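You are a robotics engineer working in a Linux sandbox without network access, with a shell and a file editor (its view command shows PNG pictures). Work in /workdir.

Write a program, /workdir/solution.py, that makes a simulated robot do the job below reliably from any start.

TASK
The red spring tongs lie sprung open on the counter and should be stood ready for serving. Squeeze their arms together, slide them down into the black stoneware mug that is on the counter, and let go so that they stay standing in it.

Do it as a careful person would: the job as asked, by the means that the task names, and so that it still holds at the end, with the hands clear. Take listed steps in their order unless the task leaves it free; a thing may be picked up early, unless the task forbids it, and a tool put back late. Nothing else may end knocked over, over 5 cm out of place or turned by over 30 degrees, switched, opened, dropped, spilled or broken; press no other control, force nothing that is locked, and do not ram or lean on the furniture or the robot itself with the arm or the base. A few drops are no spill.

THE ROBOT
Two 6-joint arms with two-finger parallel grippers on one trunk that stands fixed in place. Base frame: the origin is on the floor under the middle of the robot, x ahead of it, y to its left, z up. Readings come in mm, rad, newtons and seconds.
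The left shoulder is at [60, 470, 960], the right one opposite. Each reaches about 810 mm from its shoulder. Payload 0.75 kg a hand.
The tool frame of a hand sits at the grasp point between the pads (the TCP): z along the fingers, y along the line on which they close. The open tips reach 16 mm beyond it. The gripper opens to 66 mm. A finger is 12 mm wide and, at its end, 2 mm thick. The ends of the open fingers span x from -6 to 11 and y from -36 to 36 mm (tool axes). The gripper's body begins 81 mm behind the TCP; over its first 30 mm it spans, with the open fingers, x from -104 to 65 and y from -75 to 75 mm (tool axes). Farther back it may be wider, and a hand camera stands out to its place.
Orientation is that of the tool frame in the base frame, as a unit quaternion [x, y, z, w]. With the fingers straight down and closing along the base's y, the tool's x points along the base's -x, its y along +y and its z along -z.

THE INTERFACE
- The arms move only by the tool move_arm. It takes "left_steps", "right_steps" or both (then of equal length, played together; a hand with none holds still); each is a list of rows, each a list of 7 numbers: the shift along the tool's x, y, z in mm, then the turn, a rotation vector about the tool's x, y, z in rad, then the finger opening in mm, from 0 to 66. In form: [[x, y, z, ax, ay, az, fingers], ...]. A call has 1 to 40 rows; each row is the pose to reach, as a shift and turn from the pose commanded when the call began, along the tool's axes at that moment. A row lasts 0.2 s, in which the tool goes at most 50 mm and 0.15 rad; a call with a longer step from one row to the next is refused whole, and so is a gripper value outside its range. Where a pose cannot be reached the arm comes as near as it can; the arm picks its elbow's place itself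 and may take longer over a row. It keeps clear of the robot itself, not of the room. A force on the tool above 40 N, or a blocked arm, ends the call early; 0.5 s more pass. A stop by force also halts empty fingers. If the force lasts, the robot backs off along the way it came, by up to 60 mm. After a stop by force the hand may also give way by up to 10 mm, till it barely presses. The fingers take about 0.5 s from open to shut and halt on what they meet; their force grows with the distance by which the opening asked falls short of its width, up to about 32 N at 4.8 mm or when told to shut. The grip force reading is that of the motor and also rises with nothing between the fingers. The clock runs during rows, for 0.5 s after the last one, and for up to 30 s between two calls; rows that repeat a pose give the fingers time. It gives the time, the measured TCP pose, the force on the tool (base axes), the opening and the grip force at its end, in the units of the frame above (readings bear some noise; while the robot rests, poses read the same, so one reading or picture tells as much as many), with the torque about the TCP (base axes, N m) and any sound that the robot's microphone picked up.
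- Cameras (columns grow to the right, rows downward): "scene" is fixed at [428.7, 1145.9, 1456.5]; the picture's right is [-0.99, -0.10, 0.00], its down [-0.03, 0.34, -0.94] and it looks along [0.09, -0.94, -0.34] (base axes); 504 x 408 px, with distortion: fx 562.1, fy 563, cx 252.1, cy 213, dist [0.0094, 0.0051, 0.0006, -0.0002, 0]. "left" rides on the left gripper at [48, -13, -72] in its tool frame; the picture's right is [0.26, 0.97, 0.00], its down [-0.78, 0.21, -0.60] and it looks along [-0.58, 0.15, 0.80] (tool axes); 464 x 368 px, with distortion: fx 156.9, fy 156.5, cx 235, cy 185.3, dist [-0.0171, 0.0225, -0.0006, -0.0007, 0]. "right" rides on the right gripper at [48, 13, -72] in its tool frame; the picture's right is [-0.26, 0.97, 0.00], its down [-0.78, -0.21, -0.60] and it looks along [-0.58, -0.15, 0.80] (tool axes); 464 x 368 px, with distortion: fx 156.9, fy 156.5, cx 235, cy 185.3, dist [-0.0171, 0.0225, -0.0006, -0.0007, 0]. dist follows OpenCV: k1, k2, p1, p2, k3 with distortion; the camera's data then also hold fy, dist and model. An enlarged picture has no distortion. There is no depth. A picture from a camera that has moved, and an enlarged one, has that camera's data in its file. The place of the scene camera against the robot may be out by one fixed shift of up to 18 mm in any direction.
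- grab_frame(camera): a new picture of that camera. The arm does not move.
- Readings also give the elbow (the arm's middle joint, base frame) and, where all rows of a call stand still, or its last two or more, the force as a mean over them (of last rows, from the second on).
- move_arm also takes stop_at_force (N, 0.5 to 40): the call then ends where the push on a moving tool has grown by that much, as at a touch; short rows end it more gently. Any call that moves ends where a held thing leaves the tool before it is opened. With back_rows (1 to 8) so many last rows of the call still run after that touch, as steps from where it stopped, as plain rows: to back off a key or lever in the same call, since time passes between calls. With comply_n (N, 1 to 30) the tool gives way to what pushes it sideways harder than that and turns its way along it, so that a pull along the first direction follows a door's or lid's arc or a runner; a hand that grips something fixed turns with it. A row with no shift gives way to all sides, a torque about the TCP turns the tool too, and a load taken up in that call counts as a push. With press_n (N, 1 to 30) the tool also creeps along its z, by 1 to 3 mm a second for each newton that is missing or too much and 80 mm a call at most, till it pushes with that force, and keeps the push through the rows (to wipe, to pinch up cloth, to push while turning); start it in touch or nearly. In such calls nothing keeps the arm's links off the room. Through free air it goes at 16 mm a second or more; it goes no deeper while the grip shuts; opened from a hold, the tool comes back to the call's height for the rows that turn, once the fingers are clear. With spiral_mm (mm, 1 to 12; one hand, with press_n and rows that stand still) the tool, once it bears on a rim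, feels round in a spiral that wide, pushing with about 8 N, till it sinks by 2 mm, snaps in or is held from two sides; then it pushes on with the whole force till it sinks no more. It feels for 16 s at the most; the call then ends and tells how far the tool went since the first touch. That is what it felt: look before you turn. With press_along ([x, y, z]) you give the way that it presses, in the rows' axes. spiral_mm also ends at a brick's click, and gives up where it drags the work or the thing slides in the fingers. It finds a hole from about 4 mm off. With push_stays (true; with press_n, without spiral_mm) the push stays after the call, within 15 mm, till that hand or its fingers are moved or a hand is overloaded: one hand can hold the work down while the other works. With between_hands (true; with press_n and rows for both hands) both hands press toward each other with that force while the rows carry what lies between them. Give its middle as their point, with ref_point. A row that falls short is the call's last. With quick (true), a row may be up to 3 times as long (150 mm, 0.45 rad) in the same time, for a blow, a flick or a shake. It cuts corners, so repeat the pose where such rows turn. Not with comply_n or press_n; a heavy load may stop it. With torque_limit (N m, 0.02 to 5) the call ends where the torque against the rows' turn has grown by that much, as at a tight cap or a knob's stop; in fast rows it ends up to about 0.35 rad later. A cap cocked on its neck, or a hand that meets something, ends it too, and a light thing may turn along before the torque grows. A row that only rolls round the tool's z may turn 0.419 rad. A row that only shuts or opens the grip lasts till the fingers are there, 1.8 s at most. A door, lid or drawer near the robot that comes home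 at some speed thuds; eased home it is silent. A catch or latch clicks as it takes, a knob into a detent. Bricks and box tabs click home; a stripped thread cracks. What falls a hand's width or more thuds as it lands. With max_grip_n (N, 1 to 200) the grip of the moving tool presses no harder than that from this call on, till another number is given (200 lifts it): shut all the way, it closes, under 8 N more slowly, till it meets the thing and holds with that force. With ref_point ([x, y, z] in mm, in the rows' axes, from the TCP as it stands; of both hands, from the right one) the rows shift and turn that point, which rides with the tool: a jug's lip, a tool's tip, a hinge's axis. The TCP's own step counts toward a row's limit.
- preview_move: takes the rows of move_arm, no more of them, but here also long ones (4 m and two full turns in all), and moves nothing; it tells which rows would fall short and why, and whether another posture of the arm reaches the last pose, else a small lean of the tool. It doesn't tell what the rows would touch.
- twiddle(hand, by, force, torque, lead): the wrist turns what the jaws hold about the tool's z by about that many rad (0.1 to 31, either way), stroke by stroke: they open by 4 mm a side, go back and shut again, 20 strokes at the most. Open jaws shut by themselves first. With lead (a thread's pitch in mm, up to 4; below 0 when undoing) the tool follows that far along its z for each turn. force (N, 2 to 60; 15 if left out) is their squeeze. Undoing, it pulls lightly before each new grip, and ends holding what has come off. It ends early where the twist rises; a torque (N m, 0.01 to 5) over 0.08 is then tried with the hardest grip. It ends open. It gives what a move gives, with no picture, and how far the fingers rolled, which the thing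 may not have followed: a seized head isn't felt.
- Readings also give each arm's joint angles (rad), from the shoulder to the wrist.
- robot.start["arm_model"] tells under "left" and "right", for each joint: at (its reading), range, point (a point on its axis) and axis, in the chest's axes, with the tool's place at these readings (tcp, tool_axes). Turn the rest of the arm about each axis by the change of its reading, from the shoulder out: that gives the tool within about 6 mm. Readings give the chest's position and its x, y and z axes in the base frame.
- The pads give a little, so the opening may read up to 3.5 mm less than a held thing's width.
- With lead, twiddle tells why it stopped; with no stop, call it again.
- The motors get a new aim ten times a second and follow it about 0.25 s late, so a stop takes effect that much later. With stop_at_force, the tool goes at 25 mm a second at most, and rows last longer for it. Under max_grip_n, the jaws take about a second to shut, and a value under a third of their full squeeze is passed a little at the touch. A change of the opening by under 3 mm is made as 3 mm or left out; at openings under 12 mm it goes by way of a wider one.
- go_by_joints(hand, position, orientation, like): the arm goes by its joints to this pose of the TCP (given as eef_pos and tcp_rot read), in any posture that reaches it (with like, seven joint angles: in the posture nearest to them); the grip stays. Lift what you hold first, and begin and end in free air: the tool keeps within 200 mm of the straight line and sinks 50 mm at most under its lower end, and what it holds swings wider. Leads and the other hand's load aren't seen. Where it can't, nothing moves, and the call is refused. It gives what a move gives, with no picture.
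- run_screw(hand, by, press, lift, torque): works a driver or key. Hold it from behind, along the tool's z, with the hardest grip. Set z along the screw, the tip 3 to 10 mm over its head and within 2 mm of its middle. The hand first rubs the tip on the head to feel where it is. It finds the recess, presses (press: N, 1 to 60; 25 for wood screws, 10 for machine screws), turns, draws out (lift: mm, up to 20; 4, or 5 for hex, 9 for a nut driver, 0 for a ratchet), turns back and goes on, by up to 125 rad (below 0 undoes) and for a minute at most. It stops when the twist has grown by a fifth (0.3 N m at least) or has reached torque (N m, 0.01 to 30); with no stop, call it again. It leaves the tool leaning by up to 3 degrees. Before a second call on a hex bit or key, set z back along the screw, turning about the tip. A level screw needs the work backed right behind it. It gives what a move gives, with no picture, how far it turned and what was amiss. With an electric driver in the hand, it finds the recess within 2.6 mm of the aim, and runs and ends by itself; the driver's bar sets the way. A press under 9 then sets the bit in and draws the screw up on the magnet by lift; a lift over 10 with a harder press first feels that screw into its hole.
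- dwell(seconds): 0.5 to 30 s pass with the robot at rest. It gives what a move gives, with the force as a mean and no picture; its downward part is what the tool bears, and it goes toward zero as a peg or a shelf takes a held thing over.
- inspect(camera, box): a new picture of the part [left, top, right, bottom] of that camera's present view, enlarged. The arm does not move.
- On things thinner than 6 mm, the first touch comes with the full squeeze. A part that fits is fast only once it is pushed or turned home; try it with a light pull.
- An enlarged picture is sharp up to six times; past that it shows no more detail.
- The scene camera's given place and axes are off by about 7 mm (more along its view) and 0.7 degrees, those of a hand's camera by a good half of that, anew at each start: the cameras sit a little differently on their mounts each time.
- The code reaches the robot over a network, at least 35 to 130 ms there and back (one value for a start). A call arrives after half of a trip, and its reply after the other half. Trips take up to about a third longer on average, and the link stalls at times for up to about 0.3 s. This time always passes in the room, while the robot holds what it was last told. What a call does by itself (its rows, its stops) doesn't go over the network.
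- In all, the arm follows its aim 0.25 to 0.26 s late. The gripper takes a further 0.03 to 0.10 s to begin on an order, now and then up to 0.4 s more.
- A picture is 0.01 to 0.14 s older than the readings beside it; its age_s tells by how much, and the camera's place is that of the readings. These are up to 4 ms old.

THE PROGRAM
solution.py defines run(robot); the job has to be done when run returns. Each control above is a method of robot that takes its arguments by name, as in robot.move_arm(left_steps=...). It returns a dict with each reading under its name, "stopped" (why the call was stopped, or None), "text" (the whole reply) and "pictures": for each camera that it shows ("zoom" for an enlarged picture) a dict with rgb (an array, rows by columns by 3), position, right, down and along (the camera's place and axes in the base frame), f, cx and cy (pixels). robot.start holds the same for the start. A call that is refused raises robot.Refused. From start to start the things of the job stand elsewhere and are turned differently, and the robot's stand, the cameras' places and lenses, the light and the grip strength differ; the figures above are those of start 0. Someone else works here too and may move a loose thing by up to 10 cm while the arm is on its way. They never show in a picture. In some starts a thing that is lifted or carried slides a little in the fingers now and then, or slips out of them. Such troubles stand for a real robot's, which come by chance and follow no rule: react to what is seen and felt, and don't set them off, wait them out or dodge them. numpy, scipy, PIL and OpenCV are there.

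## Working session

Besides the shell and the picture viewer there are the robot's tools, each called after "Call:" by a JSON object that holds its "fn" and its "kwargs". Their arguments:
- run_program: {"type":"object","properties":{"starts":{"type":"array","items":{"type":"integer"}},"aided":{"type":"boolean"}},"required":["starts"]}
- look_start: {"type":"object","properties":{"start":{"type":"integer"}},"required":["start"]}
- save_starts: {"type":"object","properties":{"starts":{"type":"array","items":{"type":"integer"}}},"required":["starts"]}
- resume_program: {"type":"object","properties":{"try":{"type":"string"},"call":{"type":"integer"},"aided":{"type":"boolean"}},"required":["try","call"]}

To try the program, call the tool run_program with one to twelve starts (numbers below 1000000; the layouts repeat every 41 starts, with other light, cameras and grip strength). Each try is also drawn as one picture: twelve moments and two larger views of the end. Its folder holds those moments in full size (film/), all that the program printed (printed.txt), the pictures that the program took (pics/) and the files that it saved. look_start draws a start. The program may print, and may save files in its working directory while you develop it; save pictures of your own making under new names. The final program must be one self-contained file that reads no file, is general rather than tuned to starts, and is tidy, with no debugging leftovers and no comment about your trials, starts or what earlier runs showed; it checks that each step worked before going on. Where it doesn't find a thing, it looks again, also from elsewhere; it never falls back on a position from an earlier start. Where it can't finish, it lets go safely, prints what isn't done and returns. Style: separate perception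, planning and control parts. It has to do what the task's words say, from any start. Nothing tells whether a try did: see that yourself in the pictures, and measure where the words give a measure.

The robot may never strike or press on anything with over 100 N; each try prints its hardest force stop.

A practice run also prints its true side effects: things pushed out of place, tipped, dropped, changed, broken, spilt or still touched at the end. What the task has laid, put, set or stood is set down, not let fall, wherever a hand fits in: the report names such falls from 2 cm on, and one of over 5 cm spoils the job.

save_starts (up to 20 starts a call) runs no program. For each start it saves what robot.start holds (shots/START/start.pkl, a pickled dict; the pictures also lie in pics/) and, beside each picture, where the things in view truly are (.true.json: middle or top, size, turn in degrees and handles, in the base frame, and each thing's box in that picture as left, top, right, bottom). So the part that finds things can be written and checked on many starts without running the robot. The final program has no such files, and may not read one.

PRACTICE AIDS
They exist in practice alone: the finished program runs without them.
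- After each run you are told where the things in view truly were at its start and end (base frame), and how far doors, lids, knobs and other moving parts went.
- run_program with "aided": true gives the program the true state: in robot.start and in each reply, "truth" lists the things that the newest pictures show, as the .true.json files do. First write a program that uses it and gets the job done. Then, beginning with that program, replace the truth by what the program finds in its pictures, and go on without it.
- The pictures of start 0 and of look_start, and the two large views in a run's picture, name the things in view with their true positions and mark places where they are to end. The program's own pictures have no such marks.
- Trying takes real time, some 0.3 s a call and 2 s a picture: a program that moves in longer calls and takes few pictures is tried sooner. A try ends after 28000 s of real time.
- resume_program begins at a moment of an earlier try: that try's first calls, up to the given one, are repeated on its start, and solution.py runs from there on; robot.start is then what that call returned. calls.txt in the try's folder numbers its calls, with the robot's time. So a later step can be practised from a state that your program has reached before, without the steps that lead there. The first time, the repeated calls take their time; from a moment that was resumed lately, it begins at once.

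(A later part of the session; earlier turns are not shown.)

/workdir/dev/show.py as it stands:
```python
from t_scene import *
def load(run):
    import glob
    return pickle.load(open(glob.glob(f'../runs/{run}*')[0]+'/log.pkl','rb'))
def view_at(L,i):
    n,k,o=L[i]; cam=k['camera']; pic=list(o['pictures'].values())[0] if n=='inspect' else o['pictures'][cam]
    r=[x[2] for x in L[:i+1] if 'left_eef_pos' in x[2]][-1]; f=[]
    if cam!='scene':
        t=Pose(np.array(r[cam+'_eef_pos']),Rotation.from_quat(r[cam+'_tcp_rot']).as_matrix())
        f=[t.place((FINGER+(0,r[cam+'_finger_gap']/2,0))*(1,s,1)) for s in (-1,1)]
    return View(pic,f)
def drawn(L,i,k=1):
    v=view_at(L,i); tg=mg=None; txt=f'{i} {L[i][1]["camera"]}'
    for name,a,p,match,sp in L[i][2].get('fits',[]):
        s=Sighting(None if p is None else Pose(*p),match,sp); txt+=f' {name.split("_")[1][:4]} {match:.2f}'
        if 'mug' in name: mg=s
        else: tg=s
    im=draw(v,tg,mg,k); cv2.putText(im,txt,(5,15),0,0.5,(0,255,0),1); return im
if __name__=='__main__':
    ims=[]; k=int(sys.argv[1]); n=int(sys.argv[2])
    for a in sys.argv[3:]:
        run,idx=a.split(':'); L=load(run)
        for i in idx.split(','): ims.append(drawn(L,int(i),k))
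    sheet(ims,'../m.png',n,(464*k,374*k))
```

```bash
cd /workdir; cut -c1-210 runs/010_start5/events.txt | head -90
```

```text
[1] find_mug scene grab 0.49 [ 488. -139. 898.] lean [ 1. -1.] err [-148. -30. -22.] 0.7s
[2] find_mug scene insp 0.44 [ 488. -104. 908.] lean [ 2. -0.] err [-148. 5. -12.] 0.1s
[3] find_mug left grab 0.53 [856. 534. 893.] lean [-0. -0.] err [220. 643. -27.] 0.1s
[4] find_mug left insp 0.50 [845. 541. 900.] lean [-2. 1.] err [209. 650. -20.] 0.1s
[5] find_mug right grab 0.89 [ 632. -123. 921.] lean [ 1. -0.] err [ -4. -14. 1.] 0.1s
[6] find_mug right insp 0.68 [ 625. -123. 927.] lean [-1. 1.] err [-11. -14. 7.] 0.1s
[7] find_lying_tongs scene grab 0.72 [532. 131. 943.] dir [0.89 0.46 0.01] sp 0.111 err [ 4. -2. 8.] 0.6s
[8] find_lying_tongs scene insp 0.69 [531. 131. 943.] dir [0.89 0.47 0.01] sp 0.110 err [ 3. -2. 8.] 0.5s
[8] plan left s110 p30 r-7 f0 relay True
[9] follow right [ 297. -472. 1186.] err [-3.3 -1.8 6.2] q [ 0. -0.6 1.7 -0. 1.6 0. ] F13 gap 66.0 t8.7
[10] follow left [ 501. 141. 1056.] err [ 0.1 -1.4 -3.6] q [-0.8 0.5 0.9 0.5 1.4 -1.3] F26 gap 66.0 t12.1
[11] find_lying_tongs left grab 0.90 [524. 134. 937.] dir [ 0.86 0.52 -0.01] sp 0.110 err [-4. 1. 2.] 0.1s
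[11] plan left s110 p30 r-7 f0 relay True
[12] follow left [513. 131. 986.] err [-0.3 2.3 -1.6] q [-0.8 0.7 0.9 0.5 1.5 -1.4] F29 gap 66.0 t14.9
[13] track_lying_tongs left grab 0.82 [535. 140. 937.] dir [ 0.86 0.51 -0.02] sp 0.110 err [7. 7. 2.] 0.1s
[14] follow left [536. 140. 965.] err [ 0.4 1.1 -1.3] q [-0.8 0.8 0.8 0.5 1.5 -1.3] F32 gap 66.0 t16.8
[15] track_lying_tongs left grab 0.75 [545. 142. 945.] dir [ 0.86 0.52 -0.04] sp 0.112 err [17. 9. 10.] 0.1s
[16] follow left [555. 148. 957.] err [ 1.4 -0.2 0.8] q [-0.7 0.8 0.8 0.5 1.4 -1.3] F30 gap 66.0 t18.5
[17] track_lying_tongs left grab 0.75 [545. 141. 942.] dir [ 0.86 0.52 -0.04] sp 0.112 err [17. 8. 7.] 0.1s
[18] grip left gap 10.8 20.0
[19] follow left [ 519. 169. 1036.] err [ 0.2 -2.2 -9. ] q [-0.7 0.6 0.8 0.5 1.6 -1.3] F32 gap 11.1 t24.0
[20] follow left [ 377. -35. 1062.] err [-0.4 2.7 5.2] q [-1. 0.5 0.9 -0.2 1.2 0.4] F7 gap 10.8 t30.5
[21] follow left [387. -56. 981.] err [-1.1 -1.4 -0.7] q [-1. 0.6 1. -0.2 1. 0.4] F6 gap 11.1 t32.3
[22] follow left [397. -75. 955.] err [ 2.9 1.2 16.8] q [-1. 0.7 0.9 -0.2 1. 0.4] F28 gap 11.1 t34.4
[23] follow left [397. -78. 951.] err [ 3.4 -1.6 12.9] q [-1. 0.7 0.9 -0.2 1. 0.4] F22 gap 11.1 t36.0
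[24] grip left gap 64.5 0.0
[25] follow left [387. -56. 956.] err [ -9.2 -3.4 -18.2] q [-1. 0.7 1. -0.2 1. 0.4] F29 gap 65.4 t41.5
[26] follow left [ 379. -38. 1047.] err [2.6 0.9 1.8] q [-0.9 0.6 0.8 -0.2 1.3 0.4] F10 gap 65.4 t43.3
[27] follow left [ 293. 473. 1184.] err [-6.8 2.7 3.7] q [ 0. -0.6 1.7 -0. 1.6 0. ] F15 gap 65.4 t49.2
[28] find_mug scene grab 0.67 [ 640. -124. 926.] lean [1. 1.] err [ 4. -15. 6.] 0.6s
[29] find_mug scene insp 0.72 [ 638. -115. 928.] lean [0. 1.] err [ 2. -6. 8.] 0.1s
[30] find_lying_tongs scene grab 0.52 [391. -76. 936.] dir [ 0.26 -0.97 0.01] sp 0.120 err [ 0. -19. 2.] 0.4s
[31] find_lying_tongs scene insp 0.51 [391. -77. 936.] dir [ 0.25 -0.97 0.01] sp 0.106 err [ -0. -20. 2.] 0.6s
[31] plan right s110 p0 r0 f1 relay False
[32] follow right [ 381. -104. 1054.] err [-0.1 3.9 -4.7] q [ 0.8 0.5 0.9 0. 1.8 -1. ] F10 gap 66.0 t58.4
[33] find_lying_tongs right grab 0.84 [388. -56. 940.] dir [ 0.21 -0.98 -0.01] sp 0.110 err [-3. 1. 6.] 0.3s
[33] plan right s110 p0 r7 f1 relay False
[34] follow right [389. -74. 991.] err [-0.3 -0.2 -1.5] q [ 0.9 0.6 1. -0. 1.6 -0.9] F9 gap 66.0 t61.5
[35] track_lying_tongs right grab 0.82 [388. -56. 941.] dir [ 0.2 -0.98 0. ] sp 0.114 err [-3. 1. 7.] 0.1s
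[36] follow right [391. -71. 968.] err [ 0.6 0.8 -0.6] q [ 0.9 0.6 1. -0. 1.5 -0.9] F7 gap 66.0 t63.2
[37] track_lying_tongs right grab 0.82 [388. -47. 936.] dir [ 0.2 -0.98 0.01] sp 0.111 err [-3. 10. 2.] 0.1s
[38] follow right [392. -62. 945.] err [0.7 0.7 0.3] q [ 0.9 0.6 1.1 -0. 1.4 -0.9] F8 gap 66.0 t64.9
[39] track_lying_tongs right grab 0.80 [389. -50. 937.] dir [ 0.2 -0.98 0. ] sp 0.111 err [-2. 7. 3.] 0.1s
[40] grip right gap 11.7 22.1
[41] follow right [ 362. -99. 1042.] err [-0.8 -1.2 -2.6] q [ 0.9 0.4 1. -0. 1.7 -0.9] F10 gap 12.0 t70.4
[42] follow right [ 632. -120. 1205.] err [ 1.9 -3.5 2.7] q [ 0.7 0.5 1. -1.5 0.6 1.5] F3 gap 12.0 t78.2
[43] follow left [ 507. 51. 1177.] err [ 0.9 -2.7 -2.3] q [-0.6 0.4 0.9 -0.5 0.9 0.5] F15 gap 65.4 t83.5
[44] find_mug left insp 0.75 [ 608. -101. 918.] lean [3. 1.] err [-28. 8. -2.] 0.1s
[44] track_held_tongs left insp 0.53 [ 630. -115. 1197.] dir [ 0.37 0.24 -0.9 ] sp -0.015 err [ 1. -17. -3.] 0.2s
[45] follow left [ 304. -14. 1226.] err [ 0.5 -0.1 -2.4] q [-1.3 0.3 0.9 0.7 1.3 -0.9] F8 gap 65.4 t87.5
[46] find_mug left insp 0.65 [627. -94. 903.] lean [2. 1.] err [ -9. 15. -17.] 0.1s
[46] track_held_tongs left insp 0.26 [ 605. -96. 1237.] dir [ 0.05 0.19 -0.98] sp -0.011 err [-25. 2. 38.] 0.2s
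[47] follow left [ 507. 53. 1179.] err [-0.2 1.3 1.9] q [-0.6 0.4 0.9 -0.5 0.9 0.5] F6 gap 65.4 t91.4
[48] find_mug scene insp 0.73 [639. -97. 933.] lean [0. 1.] err [ 3. 12. 13.] 0.1s
[48] track_held_tongs scene insp 0.14 [ 636. -67. 1176.] dir [ 0.39 0.07 -0.92] sp -0.012 err [ 6. 30. -22.] 0.1s
[48] correct_hold tips [ 65. 32. 139.] dir [0.31 0.35] from [[75.0, 24.0, 134.0]] true [-94. -18. 140.] tilt 124 foot 129.0
[49] follow right [ 598. -97. 1200.] err [-0.2 3.4 -7. ] q [ 0.8 0.5 0.9 -1. 0.7 0.7] F9 gap 12.0 t95.3
[50] find_mug left insp 0.77 [ 609. -102. 918.] lean [3. 1.] err [-27. 7. -2.] 0.1s
[50] track_held_tongs left insp 0.48 [ 609. -113. 1201.] dir [ 0.21 0.02 -0.98] sp -0.010 err [ 15. -33. 6.] 0.2s
[50] correct_hold tips [ 12. 5. 130.] dir [0.19 0.09] from [[29.0, -11.0, 122.0]] true [-94. 43. 118.] tilt 109 foot 117.0
[51] follow right [ 597. -95. 1184.] err [-1.9 -1.6 7.7] q [ 0.8 0.5 0.9 -1. 0.8 0.7] F25 gap 12.0 t97.5
[52] find_mug left insp 0.72 [ 611. -103. 917.] lean [3. 1.] err [-25. 6. -3.] 0.1s
[52] track_held_tongs left insp 0.48 [ 611. -115. 1182.] dir [ 0.17 -0.03 -0.99] sp -0.009 err [ 17. -37. 4.] 0.2s
[52] correct_hold tips [ 6. 1. 114.] dir [0.16 0.07] from [[23.0, -18.0, 102.0]] true [-84. 50. 98.] tilt 106 foot 98.0
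[53] follow right [ 599. -88. 1149.] err [ 0.8 -0.5 7.5] q [ 0.8 0.5 1. -1.1 0.7 0.7] F8 gap 12.0 t99.8
[54] find_mug left insp 0.50 [ 619. -108. 916.] lean [1. 1.] err [-18. 1. -7.] 0.1s
[54] track_held_tongs left insp 0.30 [ 609. -109. 1158.] dir [ 0.19 -0.02 -0.98] sp -0.011 err [ 14. -38. 16.] 0.2s
[54] correct_hold tips [14. 0. 83.] dir [0.16 0.03] from [[20.0, -5.0, 79.0]] true [-85. 61. 60.] tilt 107 foot 66.0
[55] follow right [ 595. -87. 1091.] err [ 0.6 0.8 -6.7] q [ 0.8 0.5 1.2 -1.2 0.7 0.9] F5 gap 12.0 t102.3
[56] find_mug left insp 0.71 [ 609. -101. 918.] lean [3. 1.] err [-27. 8. -2.] 0.1s
[56] track_held_tongs left insp 0.41 [ 585. -78. 1071.] dir [ 0.18 0. -0.98] sp -0.012 err [ -5. -9. -13.] 0.2s
[56] correct_hold tips [-2. 28. 9.] dir [0.18 0.07] from [[6.0, 24.0, -10.0]] true [-87. 60. 4.] tilt 106 foot 5.0
[57] follow right [ 608. -104. 1106.] err [ 0.1 2.7 -7.9] q [ 0.8 0.5 1.1 -1. 0.7 0.7] F11 gap 12.3 t104.7
[58] find_mug left insp 0.74 [ 618. -108. 918.] lean [3. 1.] err [-28. 8. -2.] 0.1s
[58] track_held_tongs left insp 0.68 [ 593. -88. 1090.] dir [ 0.13 -0.08 -0.99] sp -0.013 err [-11. -0. -10.] 0.1s
[58] correct_hold tips [-6. 9. 15.] dir [0.13 0.03] from [[-4.0, 6.0, 7.0]] true [-68. 46. 17.] tilt 101 foot 19.0
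[59] follow right [ 618. -114. 1120.] err [ 0.9 -0.7 -1.5] q [ 0.7 0.5 1. -0.9 0.7 0.6] F10 gap 12.3 t106.6
[60] find_mug left insp 0.69 [ 628. -118. 916.] lean [3. 1.] err [-27. 6. -4.] 0.1s
[60] track_held_tongs left insp 0.50 [ 609. -106. 1100.] dir [ 0.07 -0.03 -1. ] sp -0.012 err [ -4. -9. -13.] 0.2s
[60] lower False tips [ 4. 0. 28.]
[61] follow right [ 615. -118. 1233.] err [-2.6 -3.7 9.6] q [ 0.7 0.7 0.3 -0.7 1.1 0.1] F16 gap 12.3 t109.5
[62] find_mug scene grab 0.57 [648. -62. 945.] lean [ 1. -2.] err [-9. 69. 25.] 0.6s
[63] find_mug scene insp 0.66 [655. -89. 939.] lean [-0. -0.] err [-2. 42. 19.] 0.1s
[64] follow left [ 295. 470. 1184.] err [-4.8 0.5 3.8] q [ 0. -0.6 1.7 -0. 1.6 0. ] F14 gap 65.4 t115.8
[65] follow right [ 630. -119. 1216.] err [ 0.1 0.7 -2. ] q [ 0.4 0.5 0.8 0.8 0.7 -1.3] F3 gap 12.3 t120.4
[66] follow left [ 480. 31. 1173.] err [ 2.8 -0.3 -6.1] q [-0.8 0.3 1.1 0.1 0.8 -0.2] F23 gap 65.4 t125.7
[67] find_mug left insp 0.72 [ 636. -119. 915.] lean [2. 1.] err [-21. 12. -5.] 0.1s
[67] track_held_tongs left insp 0.44 [ 666. -132. 1203.] dir [ 0.19 0.29 -0.94] sp -0.012 err [ 38. -20. 4.] 0.2s
[68] follow left [ 536. 160. 1200.] err [-0.1 1.1 -1.2] q [-0.3 0.4 0.8 -0.8 1.3 0.9] F16 gap 65.4 t129.2
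[69] find_mug left insp 0.78 [ 629. -127. 919.] lean [3. 1.] err [-28. 4. -1.] 0.1s
```

```bash
cd /workdir; cut -c1-170 runs/010_start0/events.txt | head -70
```

```text
[1] find_mug scene grab 0.90 [ 716. -149. 936.] lean [0. 1.] err [-13. -19. 16.] 0.6s
[2] find_mug scene insp 0.76 [706. -95. 953.] lean [-1. 1.] err [-23. 35. 33.] 0.1s
[3] find_lying_tongs scene grab 0.87 [568. 188. 936.] dir [ 0.45 -0.89 0.02] sp 0.110 err [ -6. -30. 1.] 0.2s
[4] find_lying_tongs scene insp 0.75 [565. 207. 947.] dir [ 0.45 -0.89 0.02] sp 0.110 err [ -9. -11. 12.] 0.4s
[4] plan left s110 p25 r0 f0 relay True
[5] follow right [ 296. -471. 1186.] err [-3.7 -0.6 5.8] q [ 0. -0.6 1.7 -0. 1.6 0. ] F16 gap 65.9 t6.5
[6] follow left [ 562. 212. 1056.] err [-0. -0.4 -2.1] q [-0.4 0.5 0.9 -0.3 1.4 0.7] F28 gap 65.9 t12.5
[7] find_lying_tongs left grab 0.85 [574. 215. 945.] dir [ 0.44 -0.9 0. ] sp 0.110 err [ 0. -3. 10.] 0.1s
[7] plan left s110 p25 r0 f0 relay True
[8] follow left [576. 223. 994.] err [0.9 0.3 1. ] q [-0.3 0.6 1. -0.4 1.3 0.8] F9 gap 65.9 t15.3
[9] track_lying_tongs left grab 0.80 [577. 216. 946.] dir [ 0.44 -0.9 0.02] sp 0.112 err [ 3. -2. 11.] 0.1s
[10] follow left [580. 212. 972.] err [-0.9 -0.7 0.4] q [-0.3 0.6 1. -0.4 1.3 0.8] F9 gap 65.9 t16.9
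[11] track_lying_tongs left grab 0.81 [576. 221. 941.] dir [ 0.44 -0.9 0.03] sp 0.110 err [2. 3. 6.] 0.1s
[12] follow left [582. 209. 948.] err [ 0.6 -0.4 -1. ] q [-0.3 0.6 1.1 -0.4 1.2 0.9] F10 gap 65.9 t18.5
[13] track_lying_tongs left grab 0.73 [578. 217. 940.] dir [ 0.45 -0.89 0.06] sp 0.114 err [ 4. -1. 5.] 0.1s
[14] grip left gap 11.4 31.9
[15] follow left [ 566. 221. 1035.] err [ 0.7 3. -9.9] q [-0.3 0.6 0.9 -0.4 1.4 0.8] F10 gap 11.4 t23.6
[16] follow left [ 362. -4. 1059.] err [-2.2 -2.9 0.7] q [-1. 0.4 1. -0.2 1.3 0.4] F30 gap 11.4 t28.1
[17] follow left [390. -39. 990.] err [1. 0.5 6.8] q [-0.9 0.6 0.9 -0.2 1.2 0.4] F31 gap 11.4 t30.1
[18] follow left [394. -57. 946.] err [-0.1 0.5 7.7] q [-1. 0.7 0.9 -0.2 1.1 0.4] F29 gap 11.2 t32.4
[19] follow left [395. -60. 946.] err [ 1.3 -2. 7.8] q [-1. 0.7 0.9 -0.2 1.1 0.4] F31 gap 11.2 t33.6
[20] grip left gap 65.9 0.1
[21] follow left [388. -41. 965.] err [ -2.8 -0. -21.3] q [-1. 0.7 0.9 -0.2 1.1 0.4] F32 gap 65.9 t39.4
[22] follow left [ 364. -2. 1047.] err [-0. 1.3 1.7] q [-0.9 0.5 1. -0.2 1.3 0.4] F28 gap 65.9 t41.2
[23] follow left [ 296. 473. 1185.] err [-4.4 3.2 5.1] q [ 0. -0.6 1.7 -0. 1.6 0. ] F15 gap 65.9 t46.8
[24] find_mug scene grab 0.90 [ 714. -139. 939.] lean [0. 1.] err [-15. -9. 19.] 0.4s
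[25] find_mug scene insp 0.80 [ 708. -103. 951.] lean [-1. 1.] err [-21. 27. 31.] 0.1s
[26] find_lying_tongs scene grab 0.60 [ 377. -112. 923.] dir [ 0.27 -0.96 0.01] sp 0.112 err [-14. -64. -11.] 0.5s
[27] find_lying_tongs scene insp 0.59 [ 375. -108. 925.] dir [ 0.29 -0.96 0.03] sp 0.110 err [-16. -60. -9.] 0.7s
[27] plan right s95 p0 r0 f1 relay False
[28] follow right [ 377. -106. 1054.] err [ 2.2 3.3 -5. ] q [ 0.8 0.5 0.9 0. 1.8 -1. ] F26 gap 65.9 t56.2
[29] find_lying_tongs right grab 0.79 [384. -53. 942.] dir [ 0.33 -0.94 -0.04] sp 0.108 err [-7. -5. 8.] 0.3s
[29] plan right s95 p-5 r7 f1 relay False
[30] follow right [ 360. -94. 1067.] err [ 1.4 1.2 -4.3] q [ 0.8 0.4 1. 0.1 1.7 -1. ] F31 gap 65.9 t59.5
[31] find_lying_tongs right grab 0.85 [384. -54. 945.] dir [ 0.31 -0.95 0.05] sp 0.110 err [-7. -6. 11.] 0.1s
[31] plan right s95 p-10 r7 f1 relay False
[32] follow right [ 388. -63. 1003.] err [-1.2 -1.9 3.8] q [ 0.8 0.6 0.9 0.1 1.6 -1. ] F27 gap 65.9 t63.0
[33] track_lying_tongs right grab 0.79 [389. -46. 940.] dir [ 0.32 -0.95 0.02] sp 0.111 err [-2. 2. 6.] 0.1s
[34] follow right [395. -55. 994.] err [ 0.5 0.2 -0.2] q [ 0.8 0.6 0.9 0.2 1.6 -1. ] F28 gap 65.9 t64.5
[35] track_lying_tongs right grab 0.81 [390. -43. 939.] dir [ 0.32 -0.95 0.03] sp 0.111 err [-1. 5. 5.] 0.1s
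[36] follow right [392. -47. 968.] err [-0.5 0.8 -0.3] q [ 0.8 0.7 0.9 0.2 1.5 -1. ] F6 gap 65.9 t66.3
[37] track_lying_tongs right grab 0.79 [395. -54. 943.] dir [ 0.32 -0.95 -0.03] sp 0.112 err [ 4. -6. 9.] 0.1s
[38] follow right [398. -62. 968.] err [ 0.5 -0.4 -4.4] q [ 0.8 0.6 1.1 0.2 1.4 -1.1] F30 gap 65.9 t68.2
[39] track_lying_tongs right grab 0.77 [392. -47. 941.] dir [ 0.32 -0.95 -0. ] sp 0.110 err [1. 1. 7.] 0.1s
[40] follow right [392. -50. 957.] err [-0.7 0.3 6.9] q [ 0.8 0.6 1.1 0.1 1.4 -1.1] F9 gap 65.9 t70.0
[41] track_lying_tongs right grab 0.74 [396. -54. 941.] dir [ 0.31 -0.95 -0.01] sp 0.114 err [ 5. -6. 7.] 0.1s
[42] follow right [397. -58. 943.] err [ 0.8 -0.4 -7.2] q [ 0.8 0.6 1.2 0.1 1.3 -1.1] F28 gap 65.9 t71.7
[43] track_lying_tongs right grab 0.76 [397. -55. 940.] dir [ 0.31 -0.95 -0.01] sp 0.113 err [ 6. -7. 6.] 0.1s
[44] follow right [396. -58. 951.] err [-0.9 -0.1 1.2] q [ 0.8 0.5 1.2 0.1 1.3 -1.1] F25 gap 65.9 t73.1
[45] track_lying_tongs right grab 0.76 [396. -55. 941.] dir [ 0.31 -0.95 -0. ] sp 0.111 err [ 5. -7. 7.] 0.2s
[46] grip right gap 11.8 31.5
[47] follow right [ 384. -74. 1042.] err [ 1.1 -0.4 -2.5] q [ 0.8 0.4 1. 0.1 1.5 -1.1] F11 gap 11.8 t78.0
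[48] follow right [ 679. -112. 1215.] err [-1.3 -2.7 3. ] q [ 0.6 0.7 0.9 -2.2 0.5 2.2] F28 gap 12.0 t86.3
[49] follow left [ 521. 92. 1192.] err [ 2.8 -3.5 -8.6] q [-0.6 0.3 1. -0.4 1. 0.4] F26 gap 65.9 t91.4
[50] find_mug left insp 0.67 [ 729. -137. 926.] lean [1. 1.] err [ 0. -7. 6.] 0.1s
[50] track_held_tongs left insp 0.61 [ 681. -85. 1224.] dir [ 0.1 0.06 -0.99] sp -0.012 err [ 10. -14. 4.] 0.2s
[51] follow left [ 373. -3. 1228.] err [ 0.1 -0.3 -0.3] q [-1.2 0.3 0.8 0.6 1.2 -0.8] F10 gap 65.9 t94.9
[52] find_mug left insp 0.76 [ 716. -134. 911.] lean [ 1. -0.] err [-13. -4. -9.] 0.1s
[52] track_held_tongs left insp 0.59 [ 671. -86. 1210.] dir [ 0.11 0.04 -0.99] sp -0.016 err [ -0. -15. -10.] 0.1s
[53] follow left [ 524. 94. 1192.] err [ 2.2 1. -0.3] q [-0.6 0.3 1. -0.4 1. 0.4] F21 gap 65.9 t98.4
[53] correct_hold tips [-27. 54. 130.] dir [0.15 0.03] from [[-34.0, 59.0, 132.0], [-30.0, 55.0, 133.0]] true [-70. 40. 135.] tilt 98 foot 130.0
[54] follow right [ 707. -165. 1217.] err [-0.5 -1.1 -1.3] q [ 0.6 0.7 0.8 -2.1 0.5 2.1] F27 gap 11.8 t100.6
[55] find_mug left insp 0.76 [ 724. -132. 932.] lean [0. 2.] err [-5. -2. 12.] 0.1s
[55] track_held_tongs left insp 0.76 [ 698. -128. 1229.] dir [ 0.13 0.02 -0.99] sp -0.014 err [-4. -3. 7.] 0.2s
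[55] correct_hold tips [ 1. -1. 130.] dir [0.15 0.03] from [[-4.0, 3.0, 132.0]] true [-40. -14. 137.] tilt 98 foot 131.0
[56] follow right [ 713. -161. 1195.] err [-0.4 -0.6 3.5] q [ 0.6 0.7 0.9 -2.2 0.5 2.1] F5 gap 11.8 t102.6
[57] find_mug left insp 0.74 [ 725. -134. 930.] lean [0. 2.] err [-4. -4. 10.] 0.1s
[57] track_held_tongs left insp 0.74 [ 705. -126. 1206.] dir [ 0.12 -0. -0.99] sp -0.014 err [-3. -6. 7.] 0.2s
[57] correct_hold tips [ 4. -1. 108.] dir [0.14 0.01] from [[-1.0, 4.0, 111.0]] true [-32. -7. 114.] tilt 97 foot 109.0
[58] follow right [ 715. -162. 1158.] err [ 1.2 -1.5 -0.2] q [ 0.6 0.8 0.9 -2.3 0.6 2.3] F8 gap 11.8 t104.8
```

```bash
cd /workdir/dev; python3 show.py 1 4 010_start5:44,46,50,52,54,56,58,60 010_start0:50,52,55,57; sed -n 70,200p ../runs/010_start0/events.txt | grep -v follow | cut -c1-190 | head -60
```

```text
[59] find_mug left insp 0.68 [ 716. -121. 936.] lean [1. 1.] err [-13. 9. 16.] 0.1s
[59] track_held_tongs left insp 0.75 [ 708. -127. 1169.] dir [ 0.11 -0. -0.99] sp -0.013 err [-2. -6. 7.] 0.2s
[59] lower False tips [ 6. -1. 72.]
[61] find_mug scene grab 0.89 [ 714. -137. 940.] lean [0. 1.] err [-15. -7. 20.] 0.4s
[62] find_mug scene insp 0.81 [ 707. -102. 951.] lean [-1. 1.] err [-22. 28. 31.] 0.1s
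[66] find_mug left insp 0.81 [ 723. -132. 932.] lean [0. 2.] err [-6. -2. 12.] 0.1s
[66] track_held_tongs left insp 0.73 [ 691. -124. 1243.] dir [ 0.2 0.01 -0.98] sp -0.015 err [-4. -1. 7.] 0.1s
[68] find_mug left insp 0.80 [ 713. -132. 913.] lean [ 0. -0.] err [-16. -2. -7.] 0.1s
[68] track_held_tongs left insp 0.67 [ 687. -135. 1223.] dir [ 0.2 0.02 -0.98] sp -0.018 err [ -9. -12. -13.] 0.1s
[69] correct_hold tips [ 2. 3. 148.] dir [ 0.24 -0. ] from [[0.0, 5.0, 148.0], [6.0, 2.0, 147.0]] true [-58. -16. 153.] tilt 102 foot 147.0
[71] find_mug left insp 0.75 [ 724. -133. 931.] lean [0. 2.] err [-5. -3. 11.] 0.1s
[71] track_held_tongs left insp 0.80 [ 704. -132. 1230.] dir [ 0.12 0.02 -0.99] sp -0.014 err [-4. -4. 7.] 0.1s
[71] correct_hold tips [ 0. 0. 133.] dir [0.15 0.02] from [[-1.0, 0.0, 134.0]] true [-31. -15. 138.] tilt 97 foot 132.0
[73] find_mug left insp 0.68 [ 718. -122. 935.] lean [0. 1.] err [-11. 8. 15.] 0.1s
[73] track_held_tongs left insp 0.76 [ 710. -129. 1202.] dir [ 0.11 0. -0.99] sp -0.015 err [-5. -4. 7.] 0.1s
[73] correct_hold tips [ 3. -0. 105.] dir [0.13 0. ] from [[9.0, -7.0, 101.0]] true [-23. -10. 109.] tilt 96 foot 105.0
[75] find_mug left insp 0.74 [ 706. -112. 942.] lean [ 2. -0.] err [-23. 18. 22.] 0.1s
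[75] track_held_tongs left insp 0.78 [ 713. -131. 1168.] dir [ 0.12 -0.01 -0.99] sp -0.014 err [-4. -5. 7.] 0.2s
[75] lower False tips [ 6. -2. 72.]
[77] find_mug scene grab 0.89 [ 714. -137. 940.] lean [0. 1.] err [-15. -7. 20.] 0.3s
[78] find_mug scene insp 0.73 [705. -95. 953.] lean [-1. 1.] err [-24. 35. 33.] 0.1s
[82] find_mug left insp 0.78 [ 725. -134. 931.] lean [0. 2.] err [-4. -4. 11.] 0.1s
[82] track_held_tongs left insp 0.76 [ 704. -118. 1229.] dir [ 0.17 0.02 -0.99] sp -0.013 err [-3. -4. 7.] 0.1s
[84] find_mug left insp 0.72 [ 711. -131. 914.] lean [ 0. -0.] err [-18. -1. -6.] 0.1s
[84] track_held_tongs left insp 0.71 [ 697. -127. 1209.] dir [ 0.17 0.03 -0.99] sp -0.017 err [-10. -13. -13.] 0.2s
[85] correct_hold tips [ 9. 11. 132.] dir [0.2 0.01] from [[7.0, 13.0, 134.0], [14.0, 9.0, 130.0]] true [-41. -6. 138.] tilt 100 foot 132.0
[87] find_mug left insp 0.74 [ 725. -132. 932.] lean [0. 2.] err [-4. -2. 12.] 0.1s
[87] track_held_tongs left insp 0.80 [ 706. -132. 1226.] dir [ 0.12 0.01 -0.99] sp -0.014 err [-2. -6. 6.] 0.2s
[87] correct_hold tips [ 0. -2. 128.] dir [0.15 0.01] from [[0.0, -3.0, 128.0]] true [-32. -13. 135.] tilt 97 foot 129.0
[89] find_mug left insp 0.71 [ 723. -131. 933.] lean [-0. 2.] err [-6. -1. 13.] 0.1s
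[89] track_held_tongs left insp 0.77 [ 707. -126. 1208.] dir [ 0.11 -0.01 -0.99] sp -0.015 err [-4. -4. 7.] 0.2s
[89] correct_hold tips [ 3. -0. 110.] dir [ 0.14 -0. ] from [[3.0, -0.0, 110.0]] true [-29. -9. 116.] tilt 97 foot 110.0
[91] find_mug left insp 0.62 [ 714. -114. 938.] lean [ 1. -1.] err [-15. 16. 18.] 0.1s
[91] track_held_tongs left insp 0.74 [ 710. -126. 1172.] dir [ 0.11 0. -0.99] sp -0.015 err [-3. -6. 8.] 0.2s
[91] lower False tips [ 5. 1. 74.]
[93] find_mug scene grab 0.89 [ 718. -156. 933.] lean [0. 1.] err [-11. -26. 13.] 0.4s
[94] find_mug scene insp 0.77 [706. -97. 953.] lean [-1. 1.] err [-23. 33. 33.] 0.1s
[98] find_mug left insp 0.78 [ 724. -133. 932.] lean [0. 2.] err [-5. -3. 12.] 0.1s
[98] track_held_tongs left insp 0.76 [ 706. -129. 1228.] dir [ 0.16 0.01 -0.99] sp -0.014 err [-4. -3. 7.] 0.1s
[100] find_mug left insp 0.73 [ 713. -132. 914.] lean [ 0. -0.] err [-16. -2. -6.] 0.1s
[100] track_held_tongs left insp 0.70 [ 701. -138. 1208.] dir [ 0.16 0.02 -0.99] sp -0.017 err [ -9. -13. -13.] 0.1s
[101] correct_hold tips [ 11. -2. 131.] dir [0.2 0. ] from [[9.0, 0.0, 132.0], [14.0, -4.0, 130.0]] true [-36. -15. 137.] tilt 99 foot 131.0
[103] find_mug left insp 0.74 [ 726. -135. 929.] lean [1. 2.] err [-3. -5. 9.] 0.1s
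[103] track_held_tongs left insp 0.80 [ 702. -130. 1231.] dir [ 0.12 0.02 -0.99] sp -0.014 err [-4. -3. 7.] 0.2s
[103] correct_hold tips [ 1. -0. 134.] dir [0.16 0.02] from [[-5.0, 4.0, 137.0]] true [-34. -14. 139.] tilt 97 foot 134.0
[105] find_mug left insp 0.68 [ 726. -135. 929.] lean [1. 2.] err [-3. -5. 9.] 0.1s
[105] track_held_tongs left insp 0.77 [ 708. -126. 1204.] dir [ 0.11 0. -0.99] sp -0.014 err [-5. -3. 8.] 0.2s
[105] correct_hold tips [ 4. 1. 106.] dir [0.14 0. ] from [[-1.0, 7.0, 110.0]] true [-25. -8. 110.] tilt 96 foot 106.0
[107] find_mug left insp 0.70 [ 718. -122. 936.] lean [0. 1.] err [-11. 8. 16.] 0.1s
[107] track_held_tongs left insp 0.74 [ 711. -130. 1168.] dir [ 0.11 -0.01 -0.99] sp -0.014 err [-4. -6. 7.] 0.2s
[107] correct_hold tips [ 5. -3. 72.] dir [ 0.13 -0.01] from [[11.0, -10.0, 67.0]] true [-22. -9. 75.] tilt 96 foot 70.0
[109] find_mug left insp 0.77 [ 708. -113. 941.] lean [1. 0.] err [-21. 17. 21.] 0.1s
[109] track_held_tongs left insp 0.72 [ 709. -129. 1127.] dir [ 0.11 0. -0.99] sp -0.013 err [-4. -7. 8.] 0.1s
[109] lower False tips [ 4. 0. 31.]
[111] find_mug scene grab 0.90 [ 716. -150. 935.] lean [0. 1.] err [-13. -20. 15.] 0.4s
[112] find_mug scene insp 0.81 [ 707. -102. 951.] lean [-1. 1.] err [-22. 28. 31.] 0.1s
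[118] STOP stopped in row 2 (right hand): the force on the tool passed its limit at 40 N (the readings are from after the stop); the commanded pose is now the me
[118] grip right gap 23.8 2.6
[119] grip right gap 65.9 0.1
[123] find_mug scene grab 0.90 [ 715. -146. 936.] lean [1. 1.] err [-14. -16. 16.] 0.4s
```

View /workdir/m.png

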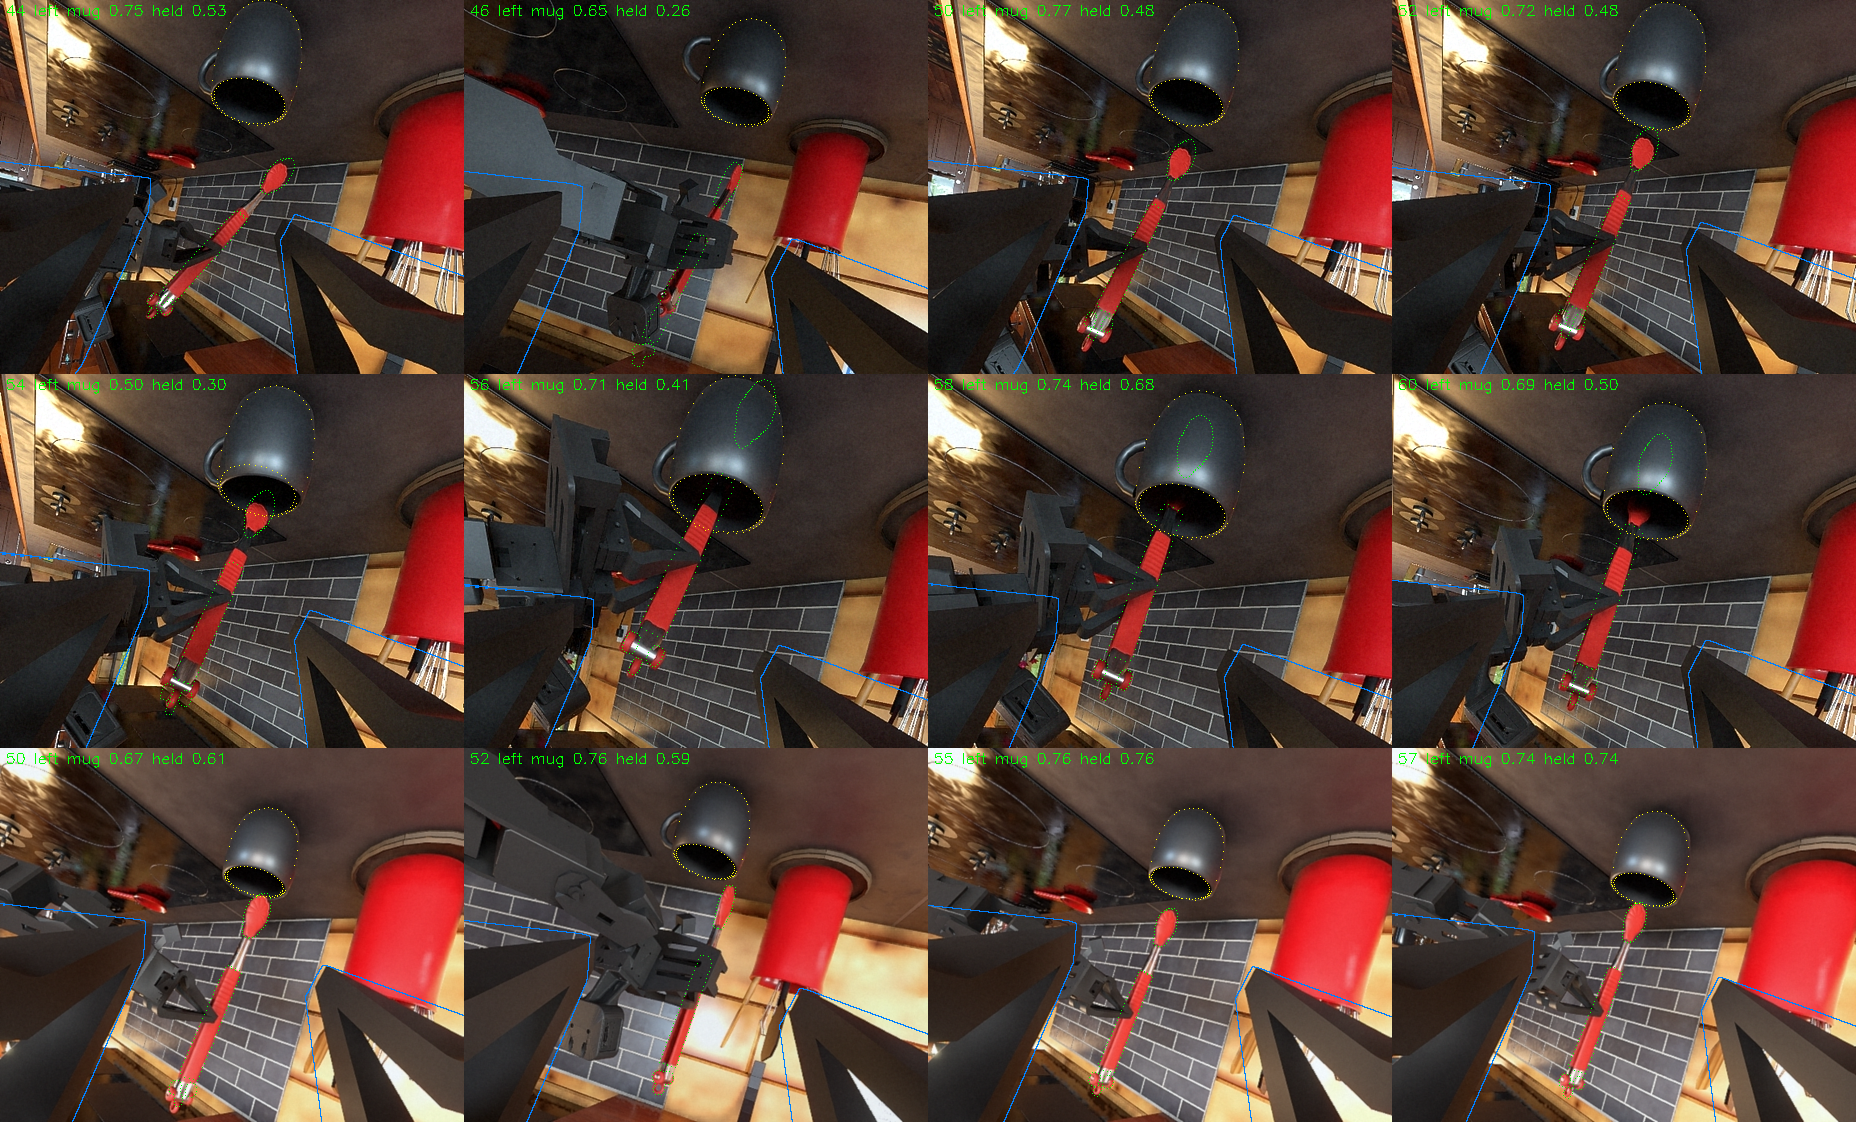

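```bash
cd /workdir/dev; python3 - <<'P'
from show import *
L=load('010_start5')
for i in (17,18,19,20,41,42):
    n,k,o=L[i]; print(i,n,list(o.keys()), list(o.get('pictures',{}).keys()))
print(L[18][2]['text'][:1500])
P
ls ../runs/004_start4/pics ../runs/008_start23/pics | head -80
```

```text
17 grab_frame ['stopped', 'text', 'taken', 'truth', 'pictures', 'fits'] ['left']
18 move_arm ['stopped', 'text', 'clock', 'left_eef_pos', 'left_tcp_rot', 'left_force', 'left_mean force', 'left_moment', 'left_finger_gap', 'left_gripper_force', 'left_joint angles', 'left_elbow', 'right_eef_pos', 'right_tcp_rot', 'right_force', 'right_mean force', 'right_moment', 'right_finger_gap', 'right_gripper_force', 'right_joint angles', 'right_elbow', "left joints allow a turn about the tool's z of", 'chest position', 'chest axes', 'truth', 'pictures'] []
19 move_arm ['stopped', 'text', 'clock', 'left_eef_pos', 'left_tcp_rot', 'left_force', 'left_mean force', 'left_moment', 'left_finger_gap', 'left_gripper_force', 'left_joint angles', 'left_elbow', 'right_eef_pos', 'right_tcp_rot', 'right_force', 'right_mean force', 'right_moment', 'right_finger_gap', 'right_gripper_force', 'right_joint angles', 'right_elbow', "left joints allow a turn about the tool's z of", 'chest position', 'chest axes', 'truth', 'pictures'] []
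20 move_arm ['stopped', 'text', 'clock', 'left_eef_pos', 'left_tcp_rot', 'left_force', 'left_mean force', 'left_moment', 'left_finger_gap', 'left_gripper_force', 'left_joint angles', 'left_elbow', 'right_eef_pos', 'right_tcp_rot', 'right_force', 'right_mean force', 'right_moment', 'right_finger_gap', 'right_gripper_force', 'right_joint angles', 'right_elbow', "left joints allow a turn about the tool's z of", 'chest position', 'chest axes', 'truth', 'pictures'] []
41 move_arm ['stopped', 'text', 'clock', 'left_eef_pos', 'left_tcp_rot', 'left_force', 'left_mean force', 'left_moment', 'left_finger_gap', 'left_gripper_force', 'left_joint angles', 'left_elbow', 'right_eef_pos', 'right_tcp_rot', 'right_force', 'right_mean force', 'right_moment', 'right_finger_gap', 'right_gripper_force', 'right_joint angles', 'right_elbow', "right joints allow a turn about the tool's z of", 'chest position', 'chest axes', 'truth', 'pictures'] []
42 move_arm ['stopped', 'text', 'clock', 'left_eef_pos', 'left_tcp_rot', 'left_force', 'left_mean force', 'left_moment', 'left_finger_gap', 'left_gripper_force', 'left_joint angles', 'left_elbow', 'right_eef_pos', 'right_tcp_rot', 'right_force', 'right_mean force', 'right_moment', 'right_finger_gap', 'right_gripper_force', 'right_joint angles', 'right_elbow', "right joints allow a turn about the tool's z of", 'chest position', 'chest axes', 'truth', 'pictures'] []
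clock: 21.9
left_eef_pos: [556.1, 147.0, 956.8]
left_tcp_rot: [-0.261, 0.934, 0.059, 0.236]
left_force: [0.8, -2.1, 5.6]
left_mean force: [-9.06, 7.22, 1.34]
left_moment: [0.09, 0.34, 0.14]
left_finger_gap: 10.8
left_gripper_force: 20.0
left_joint angles: [0.73, 0.791, 0.0, 0.768, -0.469, 1.431, 1.302]
left_elbow: [249.9, 300.0, 1129.0]
right_eef_pos: [296.1, -471.8, 1185.4]
right_tcp_rot: [0.002, 0.983, -0.007, 0.185]
right_force: [4.6, -0.9, 3.4]
right_mean force: [3.89, -1.0, 3.97]
right_moment: [0.04, 0.15, 0.08]
right_finger_gap: 66.0
right_gripper_force: 0.0
right_joint angles: [0.009, -0.56, 0.0, 1.698, -0.017, 1.632, 0.007]
right_elbow: [-49.1, -470.9, 1246.0]
left joints allow a turn about the tool's z of: [4.363, -1.745]
chest position: [-0.2, -0.1, 960.1]
chest axes: [[1.0, 0.0, 0.0001], [0.0, 1.0, 0.0], [-0.0001, 0.0, 1.0]]
../runs/004_start4/pics:
000_left.json
000_left.png
000_right.json
000_right.png
000_scene.json
000_scene.png
001_zoom.json
001_zoom.png
002_zoom.json
002_zoom.png

../runs/008_start23/pics:
000_left.json
000_left.png
000_right.json
000_right.png
000_scene.json
000_scene.png
001_zoom.json
001_zoom.png
002_zoom.json
002_zoom.png
009_zoom.json
009_zoom.png
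010_left.json
010_left.png
014_zoom.json
014_zoom.png
015_left.json
015_left.png
019_zoom.json
019_zoom.png
020_left.json
020_left.png
```

```bash
cd /workdir/dev; cat mont.py; cat ../runs/008_start23/calls.txt | cut -c1-100 | head -30; ls ../runs/00[5-7]*/pics | grep -v json | tr '\n' ' '
```

```text
import sys,cv2,numpy as np,os
out=sys.argv[1]; n=int(sys.argv[2]); fs=sys.argv[3:]
ims=[]
for f in fs:
    im=cv2.imread(f); c=np.zeros((408,504,3),np.uint8); 
    s=min(408/im.shape[0],504/im.shape[1],1); im=cv2.resize(im,None,fx=s,fy=s,interpolation=cv2.INTER_AREA)
    c[:im.shape[0],:im.shape[1]]=im
    cv2.putText(c,'/'.join(f.split('/')[-3::2]),(5,15),0,0.5,(0,255,0),1); ims.append(c)
while len(ims)%n: ims.append(ims[0]*0)
cv2.imwrite(out,np.vstack([np.hstack(ims[k:k+n]) for k in range(0,len(ims),n)]))
1 0.1 s inspect
2 0.2 s inspect
3 3.3 s move_arm
4 8.9 s move_arm
5 14.6 s move_arm
6 16.0 s move_arm
7 16.1 s inspect
8 16.2 s grab_frame
9 21.9 s move_arm
10 23.3 s move_arm
11 23.4 s inspect
12 23.5 s grab_frame
13 24.9 s move_arm
14 26.9 s move_arm
15 27.1 s inspect
16 27.2 s grab_frame
../runs/005_start4/pics: 000_left.png 000_right.png 000_scene.png 001_zoom.png 002_zoom.png 004_left.png 005_zoom.png 007_left.png 008_zoom.png 011_left.png 012_zoom.png 013_zoom.png 015_zoom.png 017_zoom.png 020_zoom.png  ../runs/006_start10/pics: 000_left.png 000_right.png 000_scene.png  ../runs/006_start4/pics: 000_left.png 000_right.png 000_scene.png  ../runs/007_start4/pics: 000_left.png 000_right.png 000_scene.png 004_left.png 006_left.png 008_left.png 010_left.png 013_left.png 015_left.png 017_left.png 018_zoom.png 025_left.png 026_zoom.png 027_right.png 028_zoom.png 030_left.png 031_zoom.png 032_right.png 033_zoom.png 036_left.png 037_zoom.png 038_right.png 039_zoom.png 041_left.png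 042_zoom.png 043_right.png 044_zoom.png 046_zoom.png 047_left.png 050_left.png 051_right.png 052_zoom.png 
```

```bash
cd /workdir/dev; python3 mont.py ../m.png 3 ../runs/007_start4/pics/0{13,15,17,25,30,41}_left.png
```

```text
(no output)
```

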